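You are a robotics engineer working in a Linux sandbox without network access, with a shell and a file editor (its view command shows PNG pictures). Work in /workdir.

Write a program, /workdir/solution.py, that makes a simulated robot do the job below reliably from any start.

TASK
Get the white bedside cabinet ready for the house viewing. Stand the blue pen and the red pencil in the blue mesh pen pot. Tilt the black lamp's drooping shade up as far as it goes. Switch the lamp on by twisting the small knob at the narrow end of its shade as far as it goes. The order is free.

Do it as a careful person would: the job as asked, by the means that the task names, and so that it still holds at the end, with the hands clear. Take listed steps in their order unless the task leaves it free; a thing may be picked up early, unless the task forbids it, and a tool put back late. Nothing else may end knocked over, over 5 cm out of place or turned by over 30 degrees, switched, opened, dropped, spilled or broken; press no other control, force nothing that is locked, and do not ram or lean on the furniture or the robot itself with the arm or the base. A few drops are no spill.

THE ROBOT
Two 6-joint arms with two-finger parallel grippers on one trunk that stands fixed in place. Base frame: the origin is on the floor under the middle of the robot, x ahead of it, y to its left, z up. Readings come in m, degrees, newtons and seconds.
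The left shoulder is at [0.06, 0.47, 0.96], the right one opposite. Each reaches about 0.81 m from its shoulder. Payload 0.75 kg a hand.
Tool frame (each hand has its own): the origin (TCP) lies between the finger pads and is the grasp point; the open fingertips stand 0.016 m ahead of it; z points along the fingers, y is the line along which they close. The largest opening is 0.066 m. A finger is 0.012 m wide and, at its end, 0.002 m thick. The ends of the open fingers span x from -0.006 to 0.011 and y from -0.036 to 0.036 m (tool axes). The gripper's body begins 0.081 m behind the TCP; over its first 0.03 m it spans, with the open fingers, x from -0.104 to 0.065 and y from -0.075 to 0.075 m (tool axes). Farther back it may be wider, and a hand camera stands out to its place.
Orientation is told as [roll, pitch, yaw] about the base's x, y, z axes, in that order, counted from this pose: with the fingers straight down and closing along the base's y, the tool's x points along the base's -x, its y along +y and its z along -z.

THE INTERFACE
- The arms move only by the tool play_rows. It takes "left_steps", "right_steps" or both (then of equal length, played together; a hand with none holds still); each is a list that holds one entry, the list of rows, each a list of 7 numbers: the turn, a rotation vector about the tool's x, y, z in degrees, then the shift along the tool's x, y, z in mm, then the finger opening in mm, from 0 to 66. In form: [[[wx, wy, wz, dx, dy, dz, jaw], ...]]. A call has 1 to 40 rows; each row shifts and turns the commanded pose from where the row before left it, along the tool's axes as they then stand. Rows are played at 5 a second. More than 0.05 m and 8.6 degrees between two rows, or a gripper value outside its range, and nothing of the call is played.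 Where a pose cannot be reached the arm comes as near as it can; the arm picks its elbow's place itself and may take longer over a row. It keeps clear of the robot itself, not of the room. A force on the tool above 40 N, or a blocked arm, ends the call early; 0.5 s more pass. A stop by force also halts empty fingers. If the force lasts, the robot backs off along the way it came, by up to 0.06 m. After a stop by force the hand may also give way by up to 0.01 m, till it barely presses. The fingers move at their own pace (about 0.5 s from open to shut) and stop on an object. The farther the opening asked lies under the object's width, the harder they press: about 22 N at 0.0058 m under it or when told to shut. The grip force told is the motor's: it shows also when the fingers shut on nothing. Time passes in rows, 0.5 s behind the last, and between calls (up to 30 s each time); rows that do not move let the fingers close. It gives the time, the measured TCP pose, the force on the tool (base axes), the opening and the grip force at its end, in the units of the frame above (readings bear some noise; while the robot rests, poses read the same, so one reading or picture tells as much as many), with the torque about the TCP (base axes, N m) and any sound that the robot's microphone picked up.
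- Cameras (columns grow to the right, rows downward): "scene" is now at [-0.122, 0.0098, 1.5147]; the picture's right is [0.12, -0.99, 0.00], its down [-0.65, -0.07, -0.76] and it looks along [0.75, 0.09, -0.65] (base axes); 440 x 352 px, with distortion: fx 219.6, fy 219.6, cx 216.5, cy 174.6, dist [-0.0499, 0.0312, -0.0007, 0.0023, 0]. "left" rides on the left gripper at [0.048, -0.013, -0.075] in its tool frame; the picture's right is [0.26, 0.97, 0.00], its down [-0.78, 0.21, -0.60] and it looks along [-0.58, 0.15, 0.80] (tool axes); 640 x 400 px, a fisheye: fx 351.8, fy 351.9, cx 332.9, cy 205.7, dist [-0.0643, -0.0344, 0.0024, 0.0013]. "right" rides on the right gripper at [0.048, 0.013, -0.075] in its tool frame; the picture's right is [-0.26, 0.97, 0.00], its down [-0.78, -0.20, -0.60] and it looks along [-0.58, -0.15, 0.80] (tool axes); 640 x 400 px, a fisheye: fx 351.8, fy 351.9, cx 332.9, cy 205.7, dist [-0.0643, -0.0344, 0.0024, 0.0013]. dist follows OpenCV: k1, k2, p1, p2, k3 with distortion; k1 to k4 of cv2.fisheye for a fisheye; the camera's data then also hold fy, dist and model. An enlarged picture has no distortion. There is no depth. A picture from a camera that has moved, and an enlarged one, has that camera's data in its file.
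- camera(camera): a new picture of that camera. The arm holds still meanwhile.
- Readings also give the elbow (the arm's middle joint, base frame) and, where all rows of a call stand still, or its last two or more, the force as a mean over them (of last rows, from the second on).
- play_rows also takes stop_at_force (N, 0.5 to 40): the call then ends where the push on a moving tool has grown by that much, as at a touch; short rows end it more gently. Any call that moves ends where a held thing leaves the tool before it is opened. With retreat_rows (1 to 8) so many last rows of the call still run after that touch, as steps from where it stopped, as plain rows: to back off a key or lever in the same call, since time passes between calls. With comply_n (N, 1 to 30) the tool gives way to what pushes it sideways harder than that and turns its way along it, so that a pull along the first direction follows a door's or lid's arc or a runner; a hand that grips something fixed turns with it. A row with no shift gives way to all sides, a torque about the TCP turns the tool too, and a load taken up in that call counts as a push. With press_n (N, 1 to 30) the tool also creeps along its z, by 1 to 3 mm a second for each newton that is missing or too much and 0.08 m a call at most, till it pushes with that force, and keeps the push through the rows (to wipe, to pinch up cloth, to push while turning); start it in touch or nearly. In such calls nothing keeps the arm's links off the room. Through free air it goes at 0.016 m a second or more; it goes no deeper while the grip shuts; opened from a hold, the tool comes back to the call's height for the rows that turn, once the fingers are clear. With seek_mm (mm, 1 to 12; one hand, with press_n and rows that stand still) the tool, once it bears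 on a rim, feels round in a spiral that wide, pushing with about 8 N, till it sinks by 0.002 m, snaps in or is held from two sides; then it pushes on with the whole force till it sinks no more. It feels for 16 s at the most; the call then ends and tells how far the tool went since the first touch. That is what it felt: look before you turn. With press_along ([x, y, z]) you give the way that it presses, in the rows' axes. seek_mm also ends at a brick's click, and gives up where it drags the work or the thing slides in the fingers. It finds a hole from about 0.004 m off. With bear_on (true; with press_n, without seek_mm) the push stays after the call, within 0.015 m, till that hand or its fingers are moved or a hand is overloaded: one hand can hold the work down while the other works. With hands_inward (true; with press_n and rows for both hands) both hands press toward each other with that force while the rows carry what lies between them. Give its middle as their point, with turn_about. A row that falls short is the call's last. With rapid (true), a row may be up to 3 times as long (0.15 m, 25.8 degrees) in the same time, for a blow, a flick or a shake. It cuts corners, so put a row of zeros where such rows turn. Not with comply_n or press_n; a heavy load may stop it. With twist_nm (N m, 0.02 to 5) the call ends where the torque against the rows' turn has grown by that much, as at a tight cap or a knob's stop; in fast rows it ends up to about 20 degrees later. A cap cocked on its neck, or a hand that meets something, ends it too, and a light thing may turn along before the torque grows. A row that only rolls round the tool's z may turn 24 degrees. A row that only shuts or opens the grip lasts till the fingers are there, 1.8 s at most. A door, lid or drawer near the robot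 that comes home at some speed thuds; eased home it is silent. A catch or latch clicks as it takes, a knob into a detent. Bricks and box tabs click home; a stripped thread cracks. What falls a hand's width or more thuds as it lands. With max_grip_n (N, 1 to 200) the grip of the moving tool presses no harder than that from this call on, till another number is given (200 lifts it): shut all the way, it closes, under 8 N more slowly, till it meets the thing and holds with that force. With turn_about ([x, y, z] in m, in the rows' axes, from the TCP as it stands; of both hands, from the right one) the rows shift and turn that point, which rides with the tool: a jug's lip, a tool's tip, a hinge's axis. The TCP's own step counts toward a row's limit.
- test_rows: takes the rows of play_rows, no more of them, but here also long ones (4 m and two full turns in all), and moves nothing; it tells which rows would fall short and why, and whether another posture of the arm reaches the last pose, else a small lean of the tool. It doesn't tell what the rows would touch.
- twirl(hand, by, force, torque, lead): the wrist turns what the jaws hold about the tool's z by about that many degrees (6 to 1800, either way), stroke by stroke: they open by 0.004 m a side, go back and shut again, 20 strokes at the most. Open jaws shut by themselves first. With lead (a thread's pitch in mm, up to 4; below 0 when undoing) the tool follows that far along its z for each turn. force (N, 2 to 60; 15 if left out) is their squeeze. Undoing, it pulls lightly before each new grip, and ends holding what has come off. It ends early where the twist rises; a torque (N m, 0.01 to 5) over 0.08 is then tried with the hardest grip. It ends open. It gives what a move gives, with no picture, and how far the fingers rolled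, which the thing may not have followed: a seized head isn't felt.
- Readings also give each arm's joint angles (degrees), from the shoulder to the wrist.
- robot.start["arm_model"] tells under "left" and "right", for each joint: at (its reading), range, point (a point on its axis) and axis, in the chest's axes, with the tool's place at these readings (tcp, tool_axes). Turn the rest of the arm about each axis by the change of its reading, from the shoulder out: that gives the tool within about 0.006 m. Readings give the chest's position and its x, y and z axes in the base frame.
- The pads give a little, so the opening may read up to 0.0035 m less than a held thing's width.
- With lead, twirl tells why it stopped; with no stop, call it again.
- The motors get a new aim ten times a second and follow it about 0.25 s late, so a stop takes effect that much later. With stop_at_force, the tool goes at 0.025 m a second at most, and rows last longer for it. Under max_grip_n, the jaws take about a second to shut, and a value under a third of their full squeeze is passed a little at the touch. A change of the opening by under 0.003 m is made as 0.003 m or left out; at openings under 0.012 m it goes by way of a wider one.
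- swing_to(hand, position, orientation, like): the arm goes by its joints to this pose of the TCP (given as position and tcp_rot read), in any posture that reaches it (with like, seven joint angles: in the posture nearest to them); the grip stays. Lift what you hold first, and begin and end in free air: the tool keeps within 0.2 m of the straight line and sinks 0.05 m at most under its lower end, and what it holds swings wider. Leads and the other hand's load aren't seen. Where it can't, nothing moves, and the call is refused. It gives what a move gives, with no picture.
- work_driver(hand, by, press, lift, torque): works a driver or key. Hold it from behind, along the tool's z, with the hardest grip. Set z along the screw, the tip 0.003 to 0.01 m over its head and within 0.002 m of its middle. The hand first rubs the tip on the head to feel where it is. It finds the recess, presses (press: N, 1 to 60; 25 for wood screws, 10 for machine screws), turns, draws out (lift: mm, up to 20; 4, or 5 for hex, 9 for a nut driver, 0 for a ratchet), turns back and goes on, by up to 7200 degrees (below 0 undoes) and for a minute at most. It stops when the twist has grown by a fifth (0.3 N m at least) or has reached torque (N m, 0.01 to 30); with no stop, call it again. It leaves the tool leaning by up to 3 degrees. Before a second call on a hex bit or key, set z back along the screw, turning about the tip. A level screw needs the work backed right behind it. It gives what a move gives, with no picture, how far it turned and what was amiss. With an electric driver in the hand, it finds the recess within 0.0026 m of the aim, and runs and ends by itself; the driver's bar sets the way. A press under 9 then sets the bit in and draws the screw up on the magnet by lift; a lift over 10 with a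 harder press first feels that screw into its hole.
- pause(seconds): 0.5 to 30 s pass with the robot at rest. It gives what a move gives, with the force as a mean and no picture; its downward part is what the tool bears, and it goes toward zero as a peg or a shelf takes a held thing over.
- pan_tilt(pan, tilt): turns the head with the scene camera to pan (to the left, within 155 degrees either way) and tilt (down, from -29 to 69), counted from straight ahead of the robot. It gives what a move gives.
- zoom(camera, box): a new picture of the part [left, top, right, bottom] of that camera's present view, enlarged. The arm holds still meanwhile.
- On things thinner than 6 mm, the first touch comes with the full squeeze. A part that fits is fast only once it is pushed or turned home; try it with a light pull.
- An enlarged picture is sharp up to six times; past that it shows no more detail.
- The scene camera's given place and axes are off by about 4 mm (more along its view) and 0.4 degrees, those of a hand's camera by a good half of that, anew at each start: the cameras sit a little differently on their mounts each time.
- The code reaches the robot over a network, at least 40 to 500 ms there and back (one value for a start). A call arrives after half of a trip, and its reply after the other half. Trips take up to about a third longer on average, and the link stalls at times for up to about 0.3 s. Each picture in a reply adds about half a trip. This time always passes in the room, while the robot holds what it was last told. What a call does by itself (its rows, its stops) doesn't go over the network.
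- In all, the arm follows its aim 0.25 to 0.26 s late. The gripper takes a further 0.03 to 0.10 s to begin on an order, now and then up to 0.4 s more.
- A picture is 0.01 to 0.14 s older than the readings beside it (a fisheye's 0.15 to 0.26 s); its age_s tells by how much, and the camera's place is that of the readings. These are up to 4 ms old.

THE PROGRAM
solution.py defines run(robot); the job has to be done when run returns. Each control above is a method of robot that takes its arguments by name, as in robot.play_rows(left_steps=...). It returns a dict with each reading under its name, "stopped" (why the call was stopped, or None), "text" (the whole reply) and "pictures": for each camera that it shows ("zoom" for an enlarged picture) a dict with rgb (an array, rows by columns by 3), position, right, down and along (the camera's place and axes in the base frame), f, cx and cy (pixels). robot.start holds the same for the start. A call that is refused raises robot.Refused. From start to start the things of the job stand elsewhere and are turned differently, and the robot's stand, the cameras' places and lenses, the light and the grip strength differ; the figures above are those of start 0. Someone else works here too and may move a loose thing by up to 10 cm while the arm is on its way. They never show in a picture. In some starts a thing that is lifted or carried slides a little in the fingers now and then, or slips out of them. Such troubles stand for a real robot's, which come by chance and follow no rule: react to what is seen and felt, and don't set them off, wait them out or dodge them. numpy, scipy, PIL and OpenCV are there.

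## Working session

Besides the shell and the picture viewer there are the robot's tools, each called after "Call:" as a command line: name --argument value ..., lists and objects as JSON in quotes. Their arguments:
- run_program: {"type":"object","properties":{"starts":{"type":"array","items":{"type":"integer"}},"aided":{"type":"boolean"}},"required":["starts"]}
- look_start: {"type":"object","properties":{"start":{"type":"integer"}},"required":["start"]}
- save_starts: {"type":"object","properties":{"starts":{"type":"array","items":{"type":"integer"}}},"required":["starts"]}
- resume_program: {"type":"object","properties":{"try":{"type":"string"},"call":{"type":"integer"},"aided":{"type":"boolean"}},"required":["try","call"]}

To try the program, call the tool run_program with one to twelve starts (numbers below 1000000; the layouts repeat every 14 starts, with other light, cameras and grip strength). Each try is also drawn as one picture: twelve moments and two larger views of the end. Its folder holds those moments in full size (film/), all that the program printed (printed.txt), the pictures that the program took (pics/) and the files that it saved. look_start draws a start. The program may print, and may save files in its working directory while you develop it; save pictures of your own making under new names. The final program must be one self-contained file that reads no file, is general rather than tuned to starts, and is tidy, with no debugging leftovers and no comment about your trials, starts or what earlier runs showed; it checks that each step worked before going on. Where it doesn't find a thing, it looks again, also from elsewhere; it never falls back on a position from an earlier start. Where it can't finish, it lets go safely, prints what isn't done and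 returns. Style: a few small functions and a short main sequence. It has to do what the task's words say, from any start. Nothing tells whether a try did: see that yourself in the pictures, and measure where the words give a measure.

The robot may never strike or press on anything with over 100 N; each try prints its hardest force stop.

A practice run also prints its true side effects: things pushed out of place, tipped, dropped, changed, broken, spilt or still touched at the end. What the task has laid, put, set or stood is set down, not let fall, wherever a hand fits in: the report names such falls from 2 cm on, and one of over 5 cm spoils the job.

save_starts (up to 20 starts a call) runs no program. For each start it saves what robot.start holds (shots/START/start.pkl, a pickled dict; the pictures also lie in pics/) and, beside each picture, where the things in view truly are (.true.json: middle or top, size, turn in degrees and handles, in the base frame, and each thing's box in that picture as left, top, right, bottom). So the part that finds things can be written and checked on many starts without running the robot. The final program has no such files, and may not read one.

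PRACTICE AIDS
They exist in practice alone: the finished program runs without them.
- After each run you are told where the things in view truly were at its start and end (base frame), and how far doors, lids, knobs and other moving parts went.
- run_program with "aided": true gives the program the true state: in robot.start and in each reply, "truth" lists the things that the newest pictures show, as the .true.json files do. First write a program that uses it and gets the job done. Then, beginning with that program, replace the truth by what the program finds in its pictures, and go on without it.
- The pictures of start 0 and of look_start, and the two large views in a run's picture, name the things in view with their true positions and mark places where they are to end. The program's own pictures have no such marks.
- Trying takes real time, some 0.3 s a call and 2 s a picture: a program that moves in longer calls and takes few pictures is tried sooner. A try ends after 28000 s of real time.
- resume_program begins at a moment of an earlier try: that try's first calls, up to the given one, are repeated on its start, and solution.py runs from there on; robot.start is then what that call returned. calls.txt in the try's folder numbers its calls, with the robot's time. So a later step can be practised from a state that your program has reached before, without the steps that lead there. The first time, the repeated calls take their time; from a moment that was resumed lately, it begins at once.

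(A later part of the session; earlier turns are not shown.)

View /workdir/tmp/rights.png

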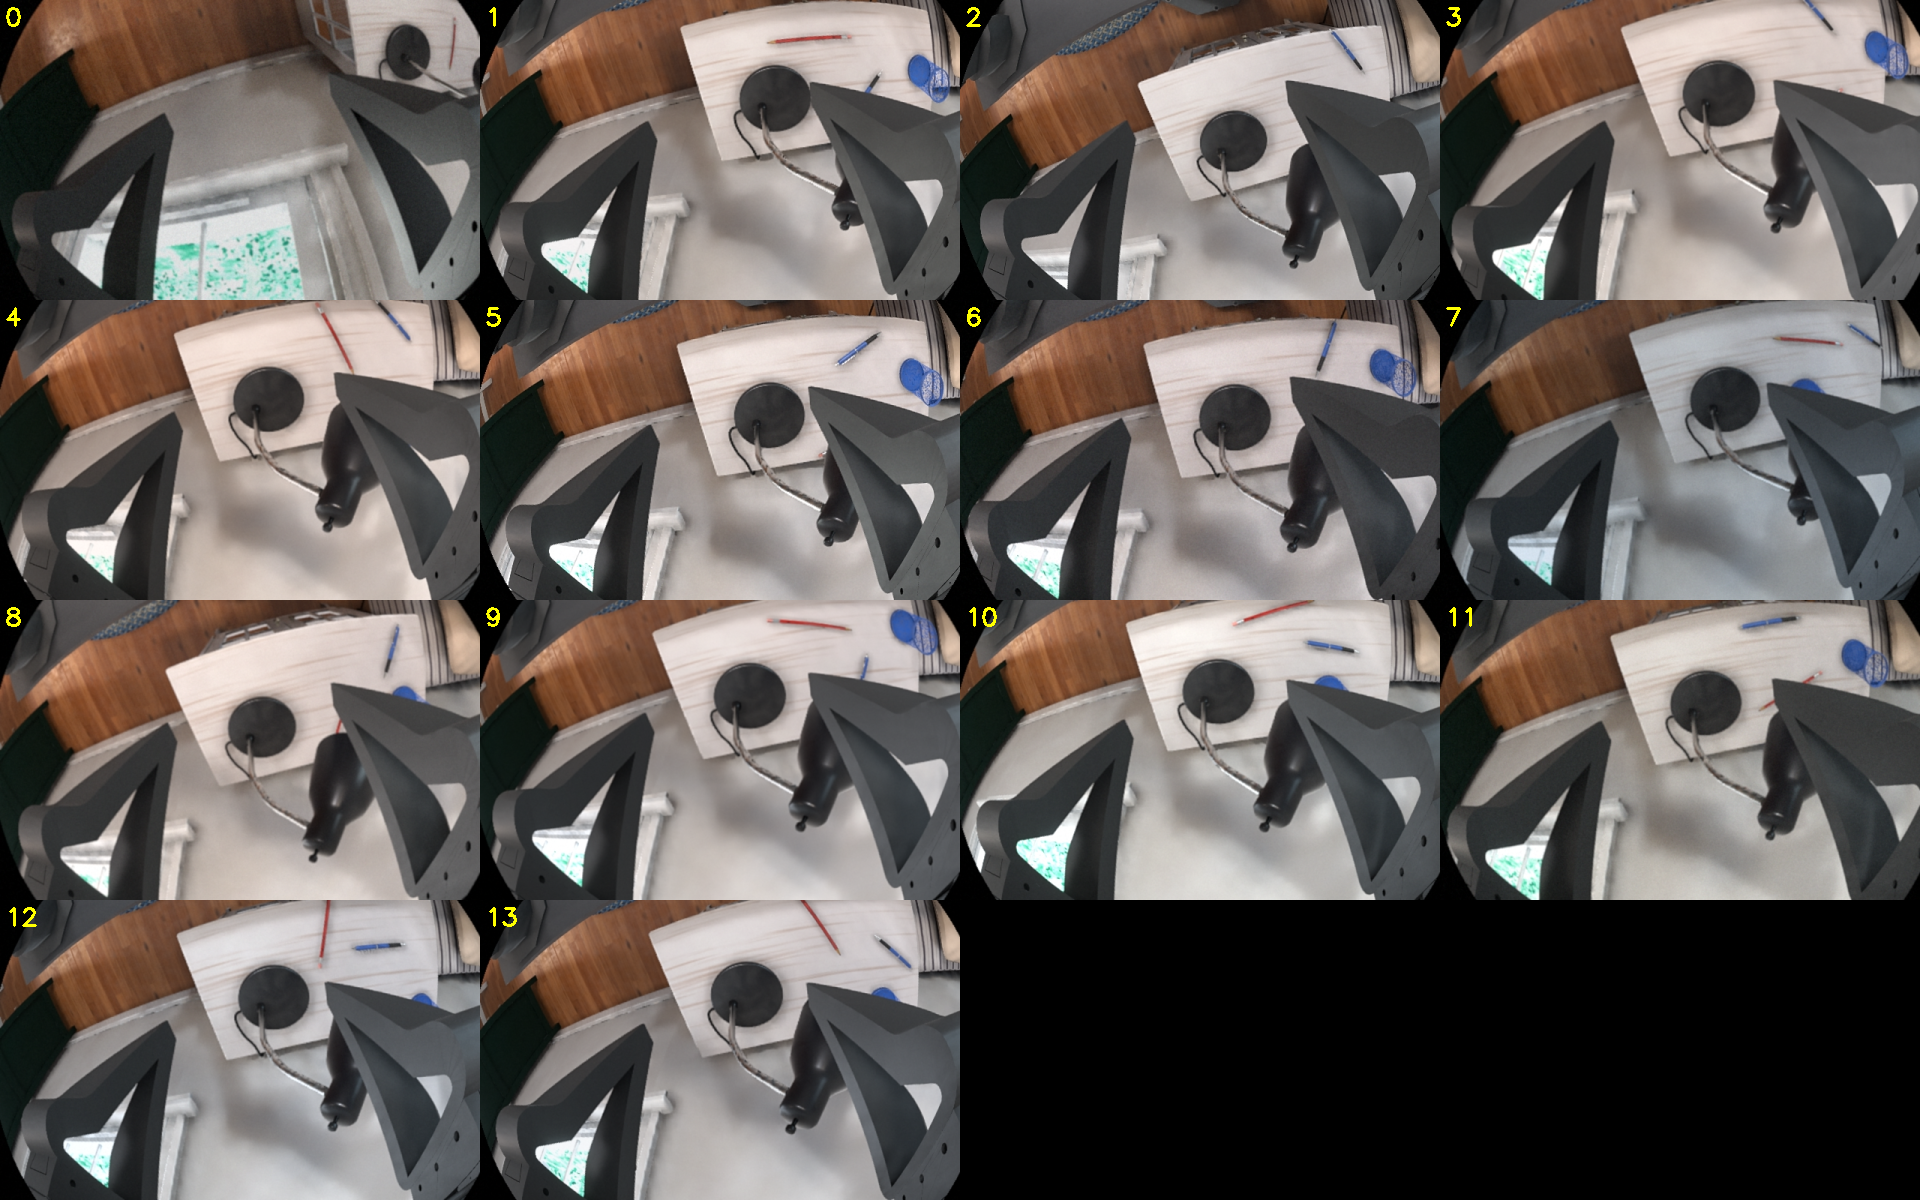

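```bash
cd /workdir; python3 -c "
import json,pickle,glob
for s in range(14):
    T={}
    for c in ('scene','left','right'):
        for t in json.load(open(f'shots/{s}/pics/000_{c}.true.json'))['things']: T[t['name']]=t
    d=pickle.load(open(f'shots/{s}/start.pkl','rb'))
    print('==',s,d['left_position'],d['right_position'],d['head pan, tilt'],d['chest position'],d['pictures']['scene']['position'],d['pictures']['scene']['f'])
    for n,t in T.items():
        for k in ('box','name','size','tilt','foot_top_z','moves','shut_open'): t.pop(k,0)
        print('  ',n,t)
"
```

```text
== 0 [0.2602, 0.129, 1.1461] [0.3001, -0.4707, 1.1587] [6.6, 40.5] [-0.0001, 0.0001, 0.96] [-0.122   0.0098  1.5147] 219.6
   pen {'centre': [0.35, 0.306, 0.725], 'yaw': -23.0}
   pen pot {'centre': [0.538, 0.269, 0.769], 'yaw': 44.0}
   pencil {'centre': [0.438, 0.101, 0.724], 'yaw': -16.0}
   lamp shade {'centre': [0.447, -0.001, 0.986], 'handles': [[0.451, -0.033, 1.033]], 'axis': [0.99, 0.14, 0.0], 'pivot': [0.454, -0.05, 1.017], 'now': -28.0}
== 1 [0.3063, 0.1793, 1.1462] [0.2814, -0.0713, 1.1446] [14.3, 50.7] [0.0, 0.0001, 0.9601] [-0.1323  0.019   1.5002] 212.8
   pen {'centre': [0.48, 0.162, 0.725], 'yaw': 139.0}
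   pen pot {'centre': [0.432, 0.329, 0.769], 'yaw': -108.0}
   pencil {'centre': [0.344, 0.049, 0.724], 'yaw': -92.0}
   lamp shade {'centre': [0.447, 0.049, 0.986], 'handles': [[0.451, 0.017, 1.033]], 'axis': [0.99, 0.14, 0.0], 'pivot': [0.454, 0.0, 1.017], 'now': -28.0}
   lamp switch {'centre': [0.454, -0.003, 1.063], 'handles': [[0.454, -0.004, 1.065]], 'axis': [0.08, -0.56, 0.83], 'pivot': [0.453, 0.003, 1.054], 'now': -0.0}
   desk lamp {'centre': [0.46, -0.045, 0.871], 'yaw': -82.0}
== 2 [0.2684, 0.111, 1.1453] [0.2784, -0.0826, 1.1451] [-3.6, 55.9] [0.0001, -0.0001, 0.9599] [-0.1353 -0.0046  1.4934] 171.0
   pen {'centre': [0.376, 0.212, 0.725], 'yaw': 33.0}
   pen pot {'centre': [0.566, 0.203, 0.769], 'yaw': -145.0}
   pencil {'centre': [0.559, 0.108, 0.724], 'yaw': 168.0}
   lamp shade {'centre': [0.497, -0.001, 0.986], 'handles': [[0.501, -0.033, 1.033]], 'axis': [0.99, 0.14, 0.0], 'pivot': [0.504, -0.051, 1.017], 'now': -28.0}
   lamp switch {'centre': [0.504, -0.053, 1.063], 'handles': [[0.504, -0.055, 1.065]], 'axis': [0.08, -0.56, 0.83], 'pivot': [0.503, -0.047, 1.054], 'now': -0.0}
== 3 [0.3089, 0.1742, 1.1461] [0.2763, -0.0904, 1.1445] [11.1, 42.7] [-0.0, -0.0002, 0.9601] [-0.1246  0.0162  1.5116] 177.7
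   pen {'centre': [0.314, 0.139, 0.725], 'yaw': 37.0}
   pen pot {'centre': [0.398, 0.305, 0.769], 'yaw': -179.0}
   pencil {'centre': [0.535, 0.112, 0.724], 'yaw': -65.0}
   lamp shade {'centre': [0.447, -0.001, 0.986], 'handles': [[0.451, -0.033, 1.033]], 'axis': [0.99, 0.14, 0.0], 'pivot': [0.454, -0.05, 1.017], 'now': -28.0}
   lamp switch {'centre': [0.454, -0.053, 1.063], 'handles': [[0.454, -0.054, 1.065]], 'axis': [0.08, -0.56, 0.83], 'pivot': [0.453, -0.047, 1.054], 'now': -0.0}
   desk lamp {'centre': [0.46, -0.095, 0.871], 'yaw': -82.0}
== 4 [0.3012, 0.1877, 1.1455] [0.2751, -0.0933, 1.1455] [-4.7, 52.4] [-0.0, -0.0, 0.96] [-0.1317 -0.0063  1.498 ] 174.0
   pen {'centre': [0.316, 0.212, 0.725], 'yaw': -139.0}
   pen pot {'centre': [0.544, 0.207, 0.769], 'yaw': -84.0}
   pencil {'centre': [0.354, 0.067, 0.724], 'yaw': 19.0}
   lamp shade {'centre': [0.447, -0.001, 0.986], 'handles': [[0.451, -0.033, 1.033]], 'axis': [0.99, 0.14, 0.0], 'pivot': [0.454, -0.05, 1.017], 'now': -28.0}
   lamp switch {'centre': [0.454, -0.053, 1.063], 'handles': [[0.454, -0.054, 1.065]], 'axis': [0.08, -0.56, 0.83], 'pivot': [0.453, -0.047, 1.054], 'now': -0.0}
   desk lamp {'centre': [0.46, -0.095, 0.871], 'yaw': -82.0}
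== 5 [0.3034, 0.1831, 1.1457] [0.2733, -0.0982, 1.1454] [1.2, 46.9] [-0.0001, -0.0002, 0.96] [-0.1265  0.0017  1.5054] 236.8
   pen {'centre': [0.34, 0.121, 0.725], 'yaw': 119.0}
   pen pot {'centre': [0.408, 0.267, 0.769], 'yaw': 179.0}
   pencil {'centre': [0.557, 0.085, 0.724], 'yaw': 108.0}
   lamp shade {'centre': [0.447, -0.001, 0.986], 'handles': [[0.451, -0.033, 1.033]], 'axis': [0.99, 0.14, 0.0], 'pivot': [0.454, -0.05, 1.017], 'now': -28.0}
   lamp switch {'centre': [0.454, -0.053, 1.063], 'handles': [[0.454, -0.054, 1.065]], 'axis': [0.08, -0.56, 0.83], 'pivot': [0.453, -0.047, 1.054], 'now': -0.0}
   desk lamp {'centre': [0.46, -0.095, 0.871], 'yaw': -82.0}
== 6 [0.2606, 0.1294, 1.1455] [0.2741, -0.0942, 1.1451] [13.8, 52.0] [0.0002, -0.0, 0.96] [-0.1333  0.0181  1.4985] 202.0
   pen {'centre': [0.332, 0.113, 0.725], 'yaw': -26.0}
   pen pot {'centre': [0.374, 0.268, 0.769], 'yaw': 60.0}
   pencil {'centre': [0.506, 0.122, 0.724], 'yaw': -3.0}
   lamp shade {'centre': [0.447, -0.001, 0.986], 'handles': [[0.451, -0.033, 1.033]], 'axis': [0.99, 0.14, 0.0], 'pivot': [0.454, -0.051, 1.017], 'now': -28.0}
   lamp switch {'centre': [0.454, -0.053, 1.063], 'handles': [[0.454, -0.055, 1.065]], 'axis': [0.08, -0.56, 0.83], 'pivot': [0.453, -0.047, 1.054], 'now': -0.0}
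   desk lamp {'centre': [0.46, -0.095, 0.871], 'yaw': -82.0}
== 7 [0.2843, 0.2122, 1.1799] [0.2783, -0.0821, 1.145] [2.5, 56.4] [-0.0001, 0.0001, 0.9601] [-0.1358  0.0032  1.4929] 173.4
   pen {'centre': [0.36, 0.333, 0.725], 'yaw': 63.0}
   pen pot {'centre': [0.489, 0.134, 0.769], 'yaw': 17.0}
   pencil {'centre': [0.363, 0.165, 0.724], 'yaw': -100.0}
   lamp shade {'centre': [0.447, 0.049, 0.986], 'handles': [[0.451, 0.017, 1.033]], 'axis': [0.99, 0.14, 0.0], 'pivot': [0.454, -0.001, 1.017], 'now': -28.0}
   lamp switch {'centre': [0.454, -0.003, 1.063], 'handles': [[0.454, -0.005, 1.065]], 'axis': [0.08, -0.56, 0.83], 'pivot': [0.453, 0.003, 1.054], 'now': -0.0}
   desk lamp {'centre': [0.46, -0.045, 0.871], 'yaw': -82.0}
== 8 [0.2678, 0.1132, 1.1451] [0.2828, -0.0672, 1.1458] [14.0, 43.5] [-0.0001, 0.0001, 0.96] [-0.1261  0.0202  1.5103] 200.0
   pen {'centre': [0.403, 0.232, 0.725], 'yaw': -26.0}
   pen pot {'centre': [0.536, 0.256, 0.769], 'yaw': -15.0}
   pencil {'centre': [0.582, 0.065, 0.724], 'yaw': 157.0}
   lamp shade {'centre': [0.497, -0.001, 0.986], 'handles': [[0.501, -0.033, 1.033]], 'axis': [0.99, 0.14, 0.0], 'pivot': [0.504, -0.05, 1.017], 'now': -28.0}
   lamp switch {'centre': [0.504, -0.053, 1.063], 'handles': [[0.504, -0.054, 1.065]], 'axis': [0.08, -0.56, 0.83], 'pivot': [0.503, -0.047, 1.054], 'now': -0.0}
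== 9 [0.3076, 0.1771, 1.1455] [0.2802, -0.0764, 1.1448] [15.2, 44.5] [0.0, -0.0002, 0.9599] [-0.127   0.0217  1.5085] 200.0
   pen {'centre': [0.479, 0.152, 0.725], 'yaw': -19.0}
   pen pot {'centre': [0.349, 0.292, 0.769], 'yaw': 41.0}
   pencil {'centre': [0.334, 0.059, 0.724], 'yaw': 75.0}
   lamp shade {'centre': [0.447, -0.001, 0.986], 'handles': [[0.451, -0.033, 1.033]], 'axis': [0.99, 0.14, 0.0], 'pivot': [0.454, -0.05, 1.017], 'now': -28.0}
   lamp switch {'centre': [0.454, -0.053, 1.063], 'handles': [[0.454, -0.054, 1.065]], 'axis': [0.08, -0.56, 0.83], 'pivot': [0.453, -0.047, 1.054], 'now': -0.0}
   desk lamp {'centre': [0.46, -0.095, 0.871], 'yaw': -82.0}
== 10 [0.2713, 0.1036, 1.1451] [0.2784, -0.0828, 1.145] [-2.8, 52.6] [-0.0001, -0.0001, 0.96] [-0.1318 -0.0037  1.4977] 178.0
   pen {'centre': [0.388, 0.162, 0.725], 'yaw': 79.0}
   pen pot {'centre': [0.495, 0.147, 0.769], 'yaw': 153.0}
   pencil {'centre': [0.303, 0.04, 0.724], 'yaw': 103.0}
   lamp shade {'centre': [0.447, -0.001, 0.986], 'handles': [[0.451, -0.033, 1.033]], 'axis': [0.99, 0.14, 0.0], 'pivot': [0.454, -0.05, 1.017], 'now': -28.0}
   lamp switch {'centre': [0.454, -0.053, 1.063], 'handles': [[0.454, -0.054, 1.065]], 'axis': [0.08, -0.56, 0.83], 'pivot': [0.453, -0.047, 1.054], 'now': -0.0}
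   desk lamp {'centre': [0.46, -0.095, 0.871], 'yaw': -82.0}
== 11 [0.2611, 0.1264, 1.1463] [0.2683, -0.1107, 1.145] [8.5, 49.9] [-0.0001, -0.0, 0.9602] [-0.1299  0.0115  1.5013] 216.7
   pen {'centre': [0.309, 0.067, 0.725], 'yaw': 94.0}
   pen pot {'centre': [0.396, 0.275, 0.769], 'yaw': 31.0}
   pencil {'centre': [0.467, 0.096, 0.724], 'yaw': -66.0}
   lamp shade {'centre': [0.447, -0.001, 0.986], 'handles': [[0.451, -0.033, 1.033]], 'axis': [0.99, 0.14, 0.0], 'pivot': [0.454, -0.05, 1.017], 'now': -28.0}
   lamp switch {'centre': [0.454, -0.053, 1.063], 'handles': [[0.454, -0.054, 1.065]], 'axis': [0.08, -0.56, 0.83], 'pivot': [0.453, -0.047, 1.054], 'now': -0.0}
   desk lamp {'centre': [0.46, -0.095, 0.871], 'yaw': -82.0}
== 12 [0.2668, 0.1146, 1.1458] [0.2742, -0.0952, 1.1452] [-1.9, 52.2] [0.0001, -0.0001, 0.96] [-0.1314 -0.0026  1.4982] 222.9
   pen {'centre': [0.389, 0.158, 0.725], 'yaw': 89.0}
   pen pot {'centre': [0.562, 0.271, 0.769], 'yaw': -159.0}
   pencil {'centre': [0.335, 0.039, 0.724], 'yaw': 161.0}
   lamp shade {'centre': [0.447, -0.001, 0.986], 'handles': [[0.451, -0.033, 1.033]], 'axis': [0.99, 0.14, 0.0], 'pivot': [0.454, -0.05, 1.017], 'now': -28.0}
   lamp switch {'centre': [0.454, -0.053, 1.063], 'handles': [[0.454, -0.054, 1.065]], 'axis': [0.08, -0.56, 0.83], 'pivot': [0.453, -0.047, 1.054], 'now': -0.0}
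   desk lamp {'centre': [0.46, -0.095, 0.871], 'yaw': -82.0}
== 13 [0.3034, 0.1841, 1.1465] [0.2831, -0.0647, 1.1448] [1.3, 53.5] [0.0001, 0.0001, 0.9601] [-0.1326  0.0017  1.4966] 203.8
   pen {'centre': [0.421, 0.257, 0.725], 'yaw': -130.0}
   pen pot {'centre': [0.547, 0.213, 0.769], 'yaw': 128.0}
   pencil {'centre': [0.333, 0.079, 0.724], 'yaw': 23.0}
   lamp shade {'centre': [0.447, -0.001, 0.986], 'handles': [[0.451, -0.033, 1.033]], 'axis': [0.99, 0.14, 0.0], 'pivot': [0.454, -0.051, 1.017], 'now': -28.0}
   lamp switch {'centre': [0.454, -0.053, 1.063], 'handles': [[0.454, -0.055, 1.065]], 'axis': [0.08, -0.56, 0.83], 'pivot': [0.453, -0.047, 1.054], 'now': -0.0}
   desk lamp {'centre': [0.46, -0.095, 0.871], 'yaw': -82.0}
```

```bash
cd /workdir; cat > solution.py <<'EOF'
import numpy as np, os, pickle, sys
def run(robot):
    print(os.getcwd(), os.listdir('.'), sys.version)
    print(os.path.exists('/workdir/solution.py'))
    print(robot.start.get('truth'))
    r = robot.zoom(camera='scene', box=[205,130,278,203]); print(r['text']); print({k:(v if k!='rgb' else v.shape) for k,v in r['pictures']['zoom'].items()})
    r = robot.zoom(camera='scene', box=[140,100,320,244]); print({k:(v if k!='rgb' else v.shape) for k,v in r['pictures']['zoom'].items()})
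    r = robot.zoom(camera='scene', box=[215,170,288,228]); print({k:(v if k!='rgb' else v.shape) for k,v in r['pictures']['zoom'].items()})
    r = robot.zoom(camera='right', box=[380,220,520,340]); print({k:(v if k!='rgb' else v.shape) for k,v in r['pictures']['zoom'].items()})
    r = robot.zoom(camera='left', box=[200,0,460,160]); print({k:(v if k!='rgb' else v.shape) for k,v in r['pictures']['zoom'].items()})
    r = robot.play_rows(left_steps=[[[0,0,0,0,0,-10,66]]*3]); print(r['text']); print(r.keys(), r['pictures'].keys())
    r = robot.pan_tilt(pan=5, tilt=40); print(r['text']); print(r.keys(), r['pictures'].keys())
    r = robot.test_rows(left_steps=[[[0,0,0,0,0,500,66],[0,0,0,0,0,500,66]]]); print(r); 
    r = robot.swing_to(hand='left', position=[0.3,0.3,1.1], orientation=[0,0,0]); print(r['text'])
    r = robot.pause(seconds=0.5); print(r['text'])
EOF
```

```text
(no output)
```

Call:
run_program --starts '[5]' --aided true

```text
start 5: the program ran to its end; ended at 11 s after 10 calls; force stops 0; side effects: none; picture: runs/003_start5/film.png
truly, at the start (base frame, m): pen middle [0.34, 0.121, 0.725], turned 119.0 degrees; pen pot middle [0.408, 0.267, 0.769], turned 179.0 degrees; pencil middle [0.557, 0.085, 0.724], turned 108.0 degrees; lamp shade middle [0.447, -0.001, 0.986], turned to -28.0 degrees (shut -30.0, open 35.0); lamp switch middle [0.454, -0.053, 1.063], turned to -0.0 degrees (shut 0.0, open 90.0); desk lamp middle [0.46, -0.095, 0.871], turned -82.0 degrees
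truly, at the end (base frame, m): pen middle [0.34, 0.121, 0.725], turned 119.0 degrees; pen pot middle [0.408, 0.267, 0.769], turned 179.0 degrees; pencil middle [0.557, 0.085, 0.724], turned 108.0 degrees; lamp shade middle [0.447, -0.001, 0.986], turned to -28.0 degrees (shut -30.0, open 35.0); lamp switch middle [0.454, -0.053, 1.063], turned to -0.0 degrees (shut 0.0, open 90.0); desk lamp middle [0.46, -0.095, 0.871], turned -82.0 degrees
truly, parts that move: lamp shade turns from -30 (shut) to 35 (open) degrees: -28 at the start, -28 to -28 on the way, -28 at the end; lamp switch turns from 0 (shut) to 90 (open) degrees: -0 at the start, -0 to -0 on the way, -0 at the end
uth': [{'name': 'pen', 'centre': [0.34, 0.121, 0.725], 'size': [0.142, 0.012, 0.01], 'yaw': 119.0, 'tilt': 0, 'foot_top_z': [0.72, 0.73]}, {'name': 'pen pot', 'centre': [0.408, 0.267, 0.769], 'size': [0.08, 0.08, 0.098], 'yaw': 179.0, 'tilt': 0, 'foot_top_z': [0.72, 0.818]}, {'name': 'pencil', 'centre': [0.557, 0.085, 0.724], 'size': [0.172, 0.008, 0.008], 'yaw': 108.0, 'tilt': 0, 'foot_top_z': [0.72, 0.728]}, {'name': 'lamp shade', 'centre': [0.447, -0.001, 0.986], 'handles': [[0.451, -0.033, 1.033]], 'moves': 'turns', 'axis': [0.99, 0.14, 0.0], 'pivot': [0.454, -0.05, 1.017], 'now': -28.0, 'shut_open': [-30.0, 35.0]}, {'name': 'lamp switch', 'centre': [0.454, -0.053, 1.063], 'handles': [[0.454, -0.054, 1.065]], 'moves': 'turns', 'axis': [0.08, -0.56, 0.83], 'pivot': [0.453, -0.047, 1.054], 'now': -0.0, 'shut_open': [0.0, 90.0]}, {'name': 'desk lamp', 'centre': [0.46, -0.095, 0.871], 'size': [0.148, 0.148, 0.303], 'yaw': -82.0, 'tilt': 0, 'foot_top_z': [0.72, 1.023]}], 'pictures': {}}
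time: 9.2
left_position: [0.3019, 0.2963, 1.0928]
left_tcp_rot: [0.9, 1.3, 0.1]
left_wrist_force: [11.2, -8.9, 8.8]
left_moment: [0.11, 0.32, -0.01]
left_opening: 0.066
left_grasp_force: 0.1
left_joint angles: [35.6, -10.4, 0.0, 95.4, 0.1, 96.6, 35.6]
left_elbow: [0.0627, 0.468, 1.2661]
right_position: [0.2734, -0.0983, 1.1456]
right_tcp_rot: [-0.6, 0.3, 0.0]
right_wrist_force: [-1.7, -3.8, -2.6]
right_moment: [0.12, -0.11, -0.02]
right_opening: 0.066
right_grasp_force: 0.0
right_joint angles: [60.2, 19.7, 0.0, 46.1, 0.0, 114.9, 60.1]
right_elbow: [0.1381, -0.333, 1.2221]
chest position: [-0.0001, -0.0002, 0.96]
chest axes: [[1.0, 0.0, 0.0], [0.0, 1.0, 0.0], [0.0, 0.0, 1.0]]
head pan, tilt: [5.1, 40.0]
time: 10.7
left_position: [0.3018, 0.2969, 1.0919]
left_tcp_rot: [0.9, 1.3, 0.1]
left_wrist_force: [10.0, -7.6, 5.8]
left_mean force: [9.94, -8.56, 6.48]
left_moment: [0.12, 0.31, 0.0]
left_opening: 0.066
left_grasp_force: 0.1
left_joint angles: [35.5, -10.5, 0.0, 95.6, 0.1, 96.5, 35.5]
left_elbow: [0.0627, 0.468, 1.2661]
right_position: [0.2734, -0.0983, 1.1456]
right_tcp_rot: [-0.6, 0.3, 0.0]
right_wrist_force: [-0.8, -1.6, -2.5]
right_mean force: [-1.6, -2.06, -1.61]
right_moment: [0.08, -0.07, -0.01]
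right_opening: 0.066
right_grasp_force: 0.0
right_joint angles: [60.2, 19.7, 0.0, 46.1, 0.0, 114.9, 60.1]
right_elbow: [0.1381, -0.333, 1.2221]
chest position: [-0.0001, -0.0002, 0.96]
chest axes: [[1.0, 0.0, 0.0], [0.0, 1.0, 0.0], [0.0, 0.0, 1.0]]
head pan, tilt: [5.1, 40.0]
```

```bash
cd /workdir; ls -R runs/003_start5; cut -c1-1500 runs/003_start5/printed.txt | head -120; cat runs/003_start5/calls.txt
```

```text
runs/003_start5:
calls.txt
film
film.png
pics
printed.txt
solution.py

runs/003_start5/film:
00_0s.png
01_0s.png
02_5s.png
03_5s.png
04_5s.png
05_5s.png
06_11s.png
07_11s.png
08_11s.png
09_11s.png
10_11s.png
11_11s.png

runs/003_start5/pics:
000_left.json
000_left.png
000_right.json
000_right.png
000_scene.json
000_scene.png
001_zoom.json
001_zoom.png
002_zoom.json
002_zoom.png
003_zoom.json
003_zoom.png
004_zoom.json
004_zoom.png
005_zoom.json
005_zoom.png
/workdir/runs/003_start5 ['.link', 'solution.py', 'printed.txt', 'pics'] 3.13.15 (main, Aug  5 2026, 12:25:43) [GCC 15.3.0]
True
[{'name': 'pen', 'centre': [0.34, 0.121, 0.725], 'size': [0.142, 0.012, 0.01], 'yaw': 119.0, 'tilt': 0, 'foot_top_z': [0.72, 0.73]}, {'name': 'pen pot', 'centre': [0.408, 0.267, 0.769], 'size': [0.08, 0.08, 0.098], 'yaw': 179.0, 'tilt': 0, 'foot_top_z': [0.72, 0.818]}, {'name': 'pencil', 'centre': [0.557, 0.085, 0.724], 'size': [0.172, 0.008, 0.008], 'yaw': 108.0, 'tilt': 0, 'foot_top_z': [0.72, 0.728]}, {'name': 'lamp shade', 'centre': [0.447, -0.001, 0.986], 'handles': [[0.451, -0.033, 1.033]], 'moves': 'turns', 'axis': [0.99, 0.14, 0.0], 'pivot': [0.454, -0.05, 1.017], 'now': -28.0, 'shut_open': [-30.0, 35.0]}, {'name': 'lamp switch', 'centre': [0.454, -0.053, 1.063], 'handles': [[0.454, -0.054, 1.065]], 'moves': 'turns', 'axis': [0.08, -0.56, 0.83], 'pivot': [0.453, -0.047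, 1.054], 'now': -0.0, 'shut_open': [0.0, 90.0]}, {'name': 'desk lamp', 'centre': [0.46, -0.095, 0.871], 'size': [0.148, 0.148, 0.303], 'yaw': -82.0, 'tilt': 0, 'foot_top_z': [0.72, 1.023]}]
4.79 times; it has an f, cx and cy of its own
{'position': array([-0.1265,  0.0017,  1.5054]), 'right': array([ 0.0214, -0.9998,  0.    ]), 'down': array([-0.7304, -0.0156, -0.6829]), 'along': array([ 0.6827,  0.0146, -0.7305]), 'f': 1134.8, 'cx': 99.9, 'cy': 214.1, 'age_s': 0.045, 'rgb': (351, 440, 3)}
{'position': array([-0.1265,  0.0017,  1.5054]), 'right': array([ 0.0214, -0.9998,  0.    ]), 'down': array([-0.7304, -0.0156, -0.6829]), 'along': array([ 0.6827,  0.0146, -0.7305]), 'f': 571.0, 'cx': 187.4, 'cy': 181.6, 'age_s': 0.013, 'rgb': (351, 440, 3)}
{'position': array([-0.1265,  0.0017,  1.5054]), 'right': array([ 0.0214, -0.9998,  0.    ]), 'down': array([-0.7304, -0.0156, -0.6829]), 'along': array([ 0.6827,  0.0146, -0.7305]), 'f': 1420.4, 'cx': 8.9, 'cy': 28.0, 'age_s': 0.024, 'rgb': (351, 440, 3)}
{'position': array([ 0.2262, -0.0849,  1.2209]), 'right': array([ 0.2543,  0.9671, -0.0116]), 'down': array([ 0.7789, -0.1977,  0.5953]), 'along': array([ 0.5733, -0.1604, -0.8035]), 'f': 1227.5, 'cx': -165.8, 'cy': 5.6, 'age_s': 0.219, 'rgb': (640, 640, 3)}
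{'position': array([0.2565, 0.1699, 1.2212]), 'right': array([-0.2556,  0.9668,  0.0085]), 'down': array([0.7815, 0.2014, 0.5906]), 'along': array([ 0.5692,  0.1575, -0.807 ]), 'f': 679.9, 'cx': 328.2, 'cy': 618.4, 'age_s': 0.158, 'rgb': (640, 640, 3)}
time: 5.1
left_position: [0.3023, 0.1845, 1.1772]
left_tcp_rot: [0.1, 0.4, -0.1]
left_wrist_force: [-12.2, 14.8, -17.6]
left_moment: [-0.31, -0.15, -0.02]
left_opening: 0.066
left_grasp_force: 0.1
left_joint angles: [49.6, 8.9, 0.0, 55.5, 0.3, 116.0, 49.6]
left_elbow: [0.128, 0.3901, 1.2469]
right_position: [0.2734, -0.0983, 1.1455]
right_tcp_rot: [-0.6, 0.3, 0.0]
right_wrist_force: [-3.0, -3.7, -2.1]
right_moment: [0.12, -0.08, -0.05]
right_opening: 0.066
right_grasp_force: 0.1
right_joint angles: [60.2, 19.7, 0.0, 46.1, 0.0, 114.9, 60.1]
right_elbow: [0.138, -0.3339, 1.222]
left joints allow a turn about the tool's z of: [220.0, -120.0]
chest position: [-0.0001, -0.0002, 0.96]
chest axes: [[1.0, 0.0, 0.0], [0.0, 1.0, 0.0], [0.0, 0.0, 1.0]]
head pan, tilt: [1.2, 46.9]
dict_keys(['stopped', 'text', 'time', 'left_position', 'left_tcp_rot', 'left_wrist_force', 'left_moment', 'left_opening', 'left_grasp_force', 'left_joint angles', 'left_elbow', 'right_position', 'right_tcp_rot', 'right_wrist_force', 'right_moment', 'right_opening', 'right_grasp_force', 'right_joint angles', 'right_elbow', "left joints allow a turn about the tool's z of", 'chest position', 'chest axes', 'head pan, tilt', 'truth', 'pictures']) dict_keys([])
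time: 6.7
left_position: [0.3022, 0.1843, 1.178]
left_tcp_rot: [0.1, 0.3, -0.1]
left_wrist_force: [-11.7, 14.4, -16.3]
left_moment: [-0.33, -0.18, -0.02]
left_opening: 0.066
left_grasp_force: 0.0
left_joint angles: [49.6, 8.9, 0.0, 55.3, 0.3, 116.1, 49.6]
left_elbow: [0.128, 0.3901, 1.2469]
right_position: [0.2734, -0.0983, 1.1456]
right_tcp_rot: [-0.6, 0.3, 0.0]
right_wrist_force: [-2.5, -3.2, -3.0]
right_moment: [0.1, -0.11, -0.02]
right_opening: 0.066
right_grasp_force: 0.1
right_joint angles: [60.2, 19.7, 0.0, 46.1, 0.0, 114.9, 60.1]
right_elbow: [0.138, -0.3339, 1.222]
chest position: [-0.0001, -0.0002, 0.96]
chest axes: [[1.0, 0.0, 0.0], [0.0, 1.0, 0.0], [0.0, 0.0, 1.0]]
head pan, tilt: [5.1, 40.0]
dict_keys(['stopped', 'text', 'time', 'left_position', 'left_tcp_rot', 'left_wrist_force', 'left_moment', 'left_opening', 'left_grasp_force', 'left_joint angles', 'left_elbow', 'right_position', 'right_tcp_rot', 'right_wrist_force', 'right_moment', 'right_opening', 'right_grasp_force', 'right_joint angles', 'right_elbow', 'chest position', 'chest axes', 'head pan, tilt', 'truth', 'pictures']) dict_keys([])
{'stopped': None, 'text': 'left hand would fall short: row 2 (row 2: joint 2 at its end (1 is at the shoulder); short by 0.334 m and 0.0 degrees; no clear posture reaches the last pose from here)', 'left hand would fall short': 'row 2 (row 2: joint 2 at its end (1 is at the shoulder); short by 0.334 m and 0.0 degrees; no clear posture reaches the last pose from here)', 'truth': [{'name': 'pen', 'centre': [0.34, 0.121, 0.725], 'size': [0.142, 0.012, 0.01], 'yaw': 119.0, 'tilt': 0, 'foot_top_z': [0.72, 0.73]}, {'name': 'pen pot', 'centre': [0.408, 0.267, 0.769], 'size': [0.08, 0.08, 0.098], 'yaw': 179.0, 'tilt': 0, 'foot_top_z': [0.72, 0.818]}, {'name': 'pencil', 'centre':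 [0.557, 0.085, 0.724], 'size': [0.172, 0.008, 0.008], 'yaw': 108.0, 'tilt': 0, 'foot_top_z': [0.72, 0.728]}, {'name': 'lamp shade', 'centre': [0.447, -0.001, 0.986], 'handles': [[0.451, -0.033, 1.033]], 'moves': 'turns', 'axis': [0.99, 0.14, 0.0], 'pivot': [0.454, -0.05, 1.017], 'now': -28.0, 'shut_open': [-30.0, 35.0]}, {'name': 'lamp switch', 'centre': [0.454, -0.053, 1.063], 'handles': [[0.454, -0.054, 1.065]], 'moves': 'turns', 'axis': [0.08, -0.56, 0.83], 'pivot': [0.453, -0.047, 1.054], 'now': -0.0, 'shut_open': [0.0, 90.0]}, {'name': 'desk lamp', 'centre': [0.46, -0.095, 0.871], 'size': [0.148, 0.148, 0.303], 'yaw': -82.0, 'tilt': 0, 'foot_top_z': [0.72, 1.023]}], 'pictures': {}}
time: 9.2
left_position: [0.3019, 0.2963, 1.0928]
left_tcp_rot: [0.9, 1.3, 0.1]
left_wrist_force: [11.2, -8.9, 8.8]
left_moment: [0.11, 0.32, -0.01]
left_opening: 0.066
left_grasp_force: 0.1
left_joint angles: [35.6, -10.4, 0.0, 95.4, 0.1, 96.6, 35.6]
left_elbow: [0.0627, 0.468, 1.2661]
right_position: [0.2734, -0.0983, 1.1456]
right_tcp_rot: [-0.6, 0.3, 0.0]
right_wrist_force: [-1.7, -3.8, -2.6]
right_moment: [0.12, -0.11, -0.02]
right_opening: 0.066
right_grasp_force: 0.0
right_joint angles: [60.2, 19.7, 0.0, 46.1, 0.0, 114.9, 60.1]
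right_elbow: [0.1381, -0.333, 1.2221]
chest position: [-0.0001, -0.0002, 0.96]
chest axes: [[1.0, 0.0, 0.0], [0.0, 1.0, 0.0], [0.0, 0.0, 1.0]]
head pan, tilt: [5.1, 40.0]
time: 10.7
left_position: [0.3018, 0.2969, 1.0919]
left_tcp_rot: [0.9, 1.3, 0.1]
left_wrist_force: [10.0, -7.6, 5.8]
left_mean force: [9.94, -8.56, 6.48]
left_moment: [0.12, 0.31, 0.0]
left_opening: 0.066
left_grasp_force: 0.1
left_joint angles: [35.5, -10.5, 0.0, 95.6, 0.1, 96.5, 35.5]
left_elbow: [0.0627, 0.468, 1.2661]
right_position: [0.2734, -0.0983, 1.1456]
right_tcp_rot: [-0.6, 0.3, 0.0]
right_wrist_force: [-0.8, -1.6, -2.5]
right_mean force: [-1.6, -2.06, -1.61]
right_moment: [0.08, -0.07, -0.01]
right_opening: 0.066
right_grasp_force: 0.0
right_joint angles: [60.2, 19.7, 0.0, 46.1, 0.0, 114.9, 60.1]
right_elbow: [0.1381, -0.333, 1.2221]
chest position: [-0.0001, -0.0002, 0.96]
chest axes: [[1.0, 0.0, 0.0], [0.0, 1.0, 0.0], [0.0, 0.0, 1.0]]
head pan, tilt: [5.1, 40.0]
1 0.3 s zoom
2 1.0 s zoom
3 1.7 s zoom
4 2.4 s zoom
5 3.1 s zoom
6 5.1 s play_rows
7 6.7 s pan_tilt
8 7.2 s test_rows
9 9.2 s swing_to
10 10.7 s pause
```

View /workdir/runs/003_start5/film.png

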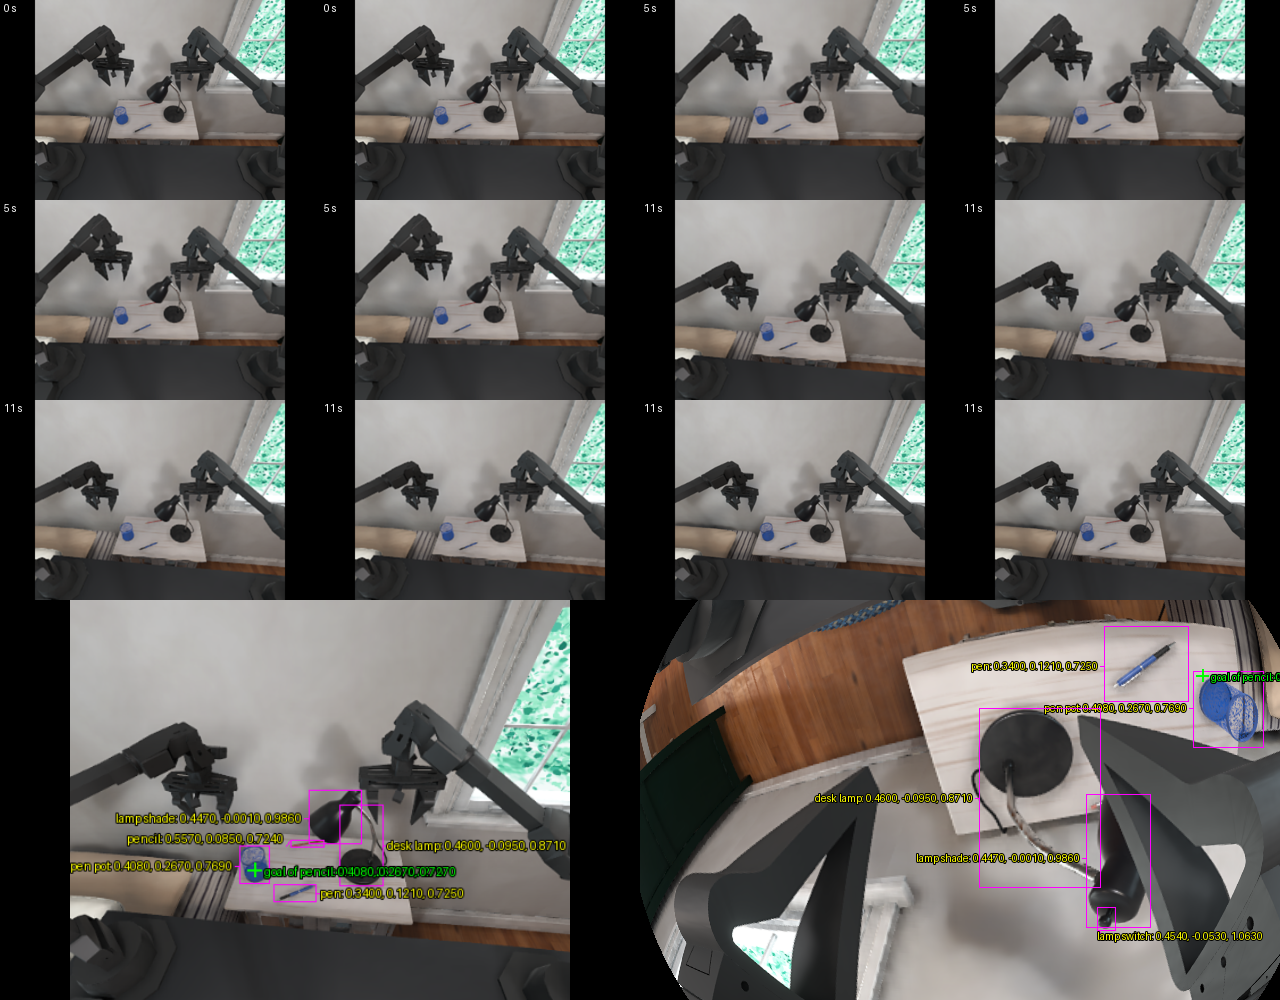

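```bash
cd /workdir; python3 -c "
import cv2,numpy as np
p='runs/003_start5/pics/'
a=np.hstack([cv2.imread(p+f'00{i}_zoom.png') for i in (1,2,3)])
b=np.hstack([cv2.imread(p+f'00{i}_zoom.png') for i in (4,5)])
b=np.pad(b,((0,0),(0,40),(0,0)))
cv2.imwrite('tmp/a.png',np.vstack([a,b]))
"
```

```text
(no output)
```

View /workdir/tmp/a.png

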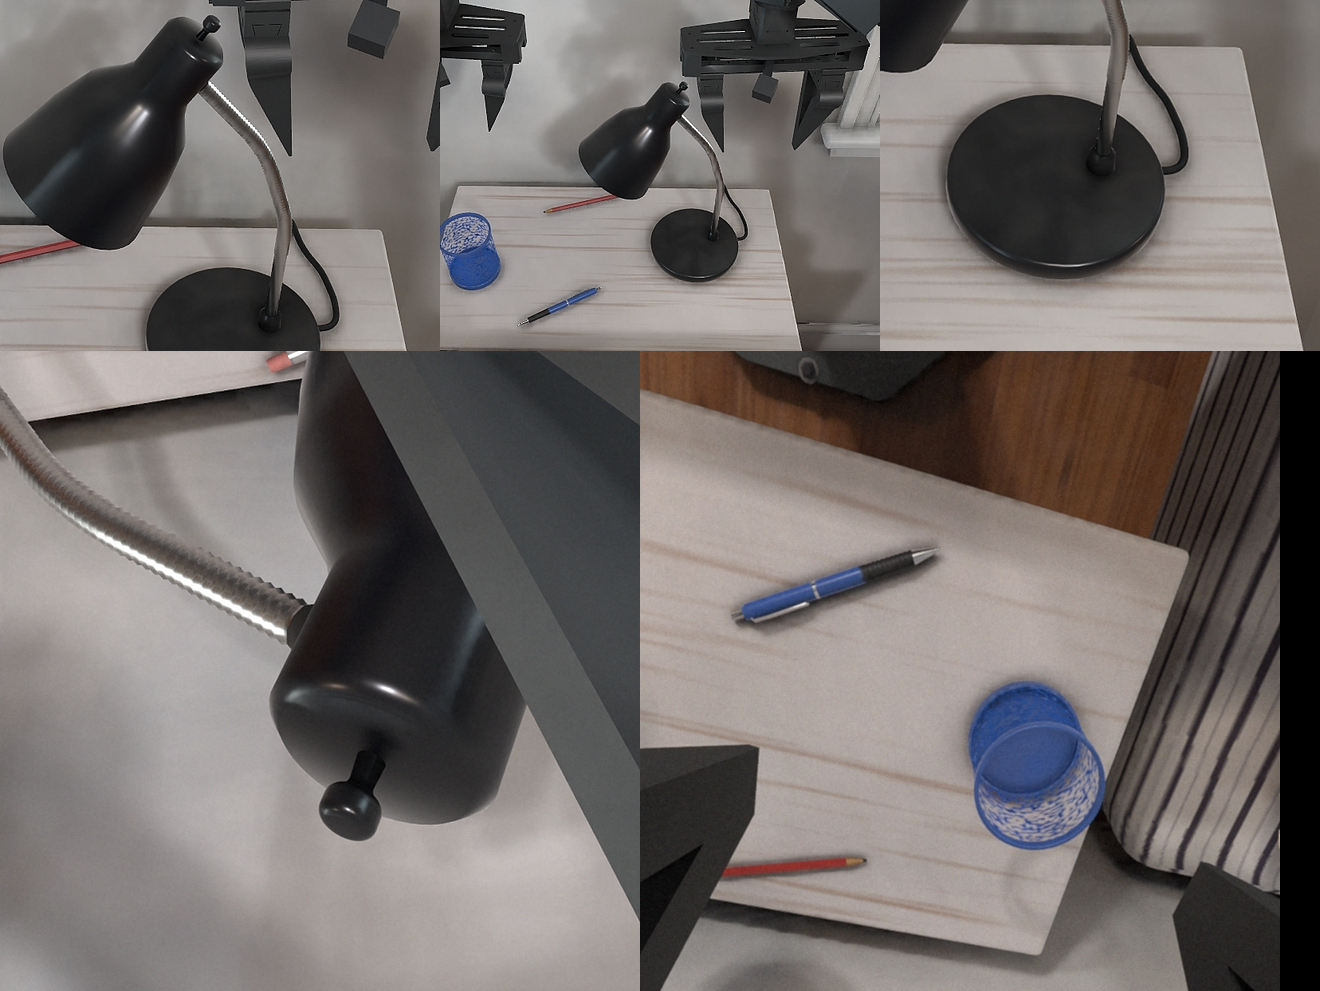

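```bash
cd /workdir; mkdir -p dev; cat > dev/lib.py <<'EOF'
import numpy as np, cv2, json, pickle
from scipy.spatial.transform import Rotation as Rot
np.set_printoptions(precision=4, suppress=True, linewidth=160)
R0=np.diag([-1.,1,-1])
def unit(v): v=np.asarray(v,float); return v/np.linalg.norm(v,axis=-1,keepdims=True)
def R_of(rpy): return Rot.from_euler('xyz',rpy,degrees=True).as_matrix()@R0
def rpy_of(R): return Rot.from_matrix(R@R0.T).as_euler('xyz',degrees=True).tolist()
def rot(axis,deg): return Rot.from_rotvec(unit(axis)*np.radians(deg)).as_matrix()
def frame(z,x):
    z=unit(z); x=np.asarray(x,float); x=unit(x-z*(x@z)); return np.column_stack([x,np.cross(z,x),z])
def pose(r,h): return np.array(r[h+'_position']),R_of(r[h+'_tcp_rot'])
def rows_between(p0,Ra,p1,Rb,jaw,step=0.02,turn=6,n=None):
    rv=Rot.from_matrix(Ra.T@Rb).as_rotvec()
    if n is None: n=int(max(1,np.ceil(np.linalg.norm(p1-p0)/step),np.ceil(np.degrees(np.linalg.norm(rv))/turn)))
    out=[]
    for i in range(n):
        Ri=Ra@Rot.from_rotvec(rv*i/n).as_matrix()
        out.append([*np.degrees(rv/n),*(Ri.T@(p1-p0)/n*1000),jaw])
    return [[float(v) for v in r] for r in out]
def show(r,h,tag=''):
    print(tag,'t',r['time'],r[h+'_position'],r[h+'_tcp_rot'],'F',r[h+'_wrist_force'],'M',r[h+'_moment'],'open',r[h+'_opening'],r[h+'_grasp_force'],'q',r[h+'_joint angles'],r['stopped'] or '')
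def loadpic(path):
    d=json.load(open(path[:-4]+'.json')); d={k:(np.array(v) if isinstance(v,list) else v) for k,v in d.items()}
    d['rgb']=cv2.imread(path)[:,:,::-1].copy(); return d
def axes(p): return np.column_stack([p['right'],p['down'],p['along']])
def project(p,X):
    Y=(np.atleast_2d(X)-p['position'])@axes(p)
    m=p.get('model')
    if m=='fisheye':
        r=np.hypot(Y[:,0],Y[:,1]); t=np.arctan2(r,Y[:,2]); k=p['dist']
        td=t*(1+k[0]*t**2+k[1]*t**4+k[2]*t**6+k[3]*t**8)
        xy=Y[:,:2]*(td/np.maximum(r,1e-9))[:,None]
    else:
        xy=Y[:,:2]/Y[:,2:]
        if m=='radial':
            k1,k2,p1,p2,k3=p['dist']; x,y=xy.T; r2=x*x+y*y; s=1+k1*r2+k2*r2**2+k3*r2**3
            xy=np.column_stack([x*s+2*p1*x*y+p2*(r2+2*x*x),y*s+p1*(r2+2*y*y)+2*p2*x*y])
    return xy*[p['f'],p.get('fy',p['f'])]+[p['cx'],p['cy']]
def rays(p,uv):
    uv=np.atleast_2d(np.asarray(uv,float)); xy=(uv-[p['cx'],p['cy']])/[p['f'],p.get('fy',p['f'])]
    m=p.get('model')
    if m=='fisheye':
        td=np.linalg.norm(xy,axis=1); t=td.copy(); k=p['dist']
        for _ in range(20): t=td/(1+k[0]*t**2+k[1]*t**4+k[2]*t**6+k[3]*t**8)
        Y=np.column_stack([xy*(np.sin(t)/np.maximum(td,1e-9))[:,None],np.cos(t)])
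    else:
        if m=='radial': xy=cv2.undistortPoints(xy[:,None,:],np.eye(3),np.asarray(p['dist']))[:,0]
        Y=np.column_stack([xy,np.ones(len(xy))])
    return unit(Y@axes(p).T)
def onplane(p,uv,z):
    d=rays(p,uv); return p['position']+d*((z-p['position'][2])/d[:,2])[:,None]
EOF
cat > solution.py <<'EOF'
import sys; sys.path.insert(0,'/workdir/dev')
from lib import *
def run(robot):
    h='left'
    def play(rows,tag='',**k):
        r=robot.play_rows(left_steps=[rows],**k); show(r,h,tag); return r
    r=robot.swing_to(hand='right', position=[0.3,-0.35,1.15], orientation=[0,0,0]); show(r,'right')
    r=robot.swing_to(hand=h, position=[0.38,0.25,1.0], orientation=[0,0,0]); show(r,h)
    for i in range(3): play([[0,0,0,0,0,0,66]],'zero')
    for i in range(4): play([[0,0,0,0,0,2,66]],'down2')
    for i in range(6): play([[0,0,0,0,0,-2,66]],'up2')
    for i in range(4): play([[0,0,0,0,2,0,66]],'y+2')
    for i in range(4): play([[0,0,0,0,-2,0,66]],'y-2')
    play([[0,0,0,0,0,10,66]]*6,'down60')
    show(robot.pause(seconds=1),h)
    play([[0,0,0,0,0,-10,66]]*6,'up60')
    show(robot.pause(seconds=1),h)
    play([[0,0,8,0,0,0,66]]*5+[[0,0,0,40,0,0,66]],'turn')
    play([[0,0,-8,-20,0,0,66]]*2,'turn')
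    play([[0,0,0,0,0,5,66]]*8,'down40 force',stop_at_force=5)
    play([[0,0,0,0,0,-5,66]]*8,'up40 force',stop_at_force=5)
    play([[0,0,0,0,0,5,66]]*8,'down40 force',stop_at_force=10)
    play([[0,0,0,0,0,0,0]]*1,'shut')
    robot.camera(camera='left')
    robot.camera(camera='scene')
    play([[0,0,0,0,0,0,30]]*1,'30')
    robot.camera(camera='left')
    r=robot.swing_to(hand=h, position=[0.3,0.45,1.15], orientation=[0,0,0]); show(r,h)
    robot.camera(camera='left')
    robot.camera(camera='scene')
    robot.zoom(camera='scene',box=[60,120,280,296])
EOF
```

```text
(no output)
```

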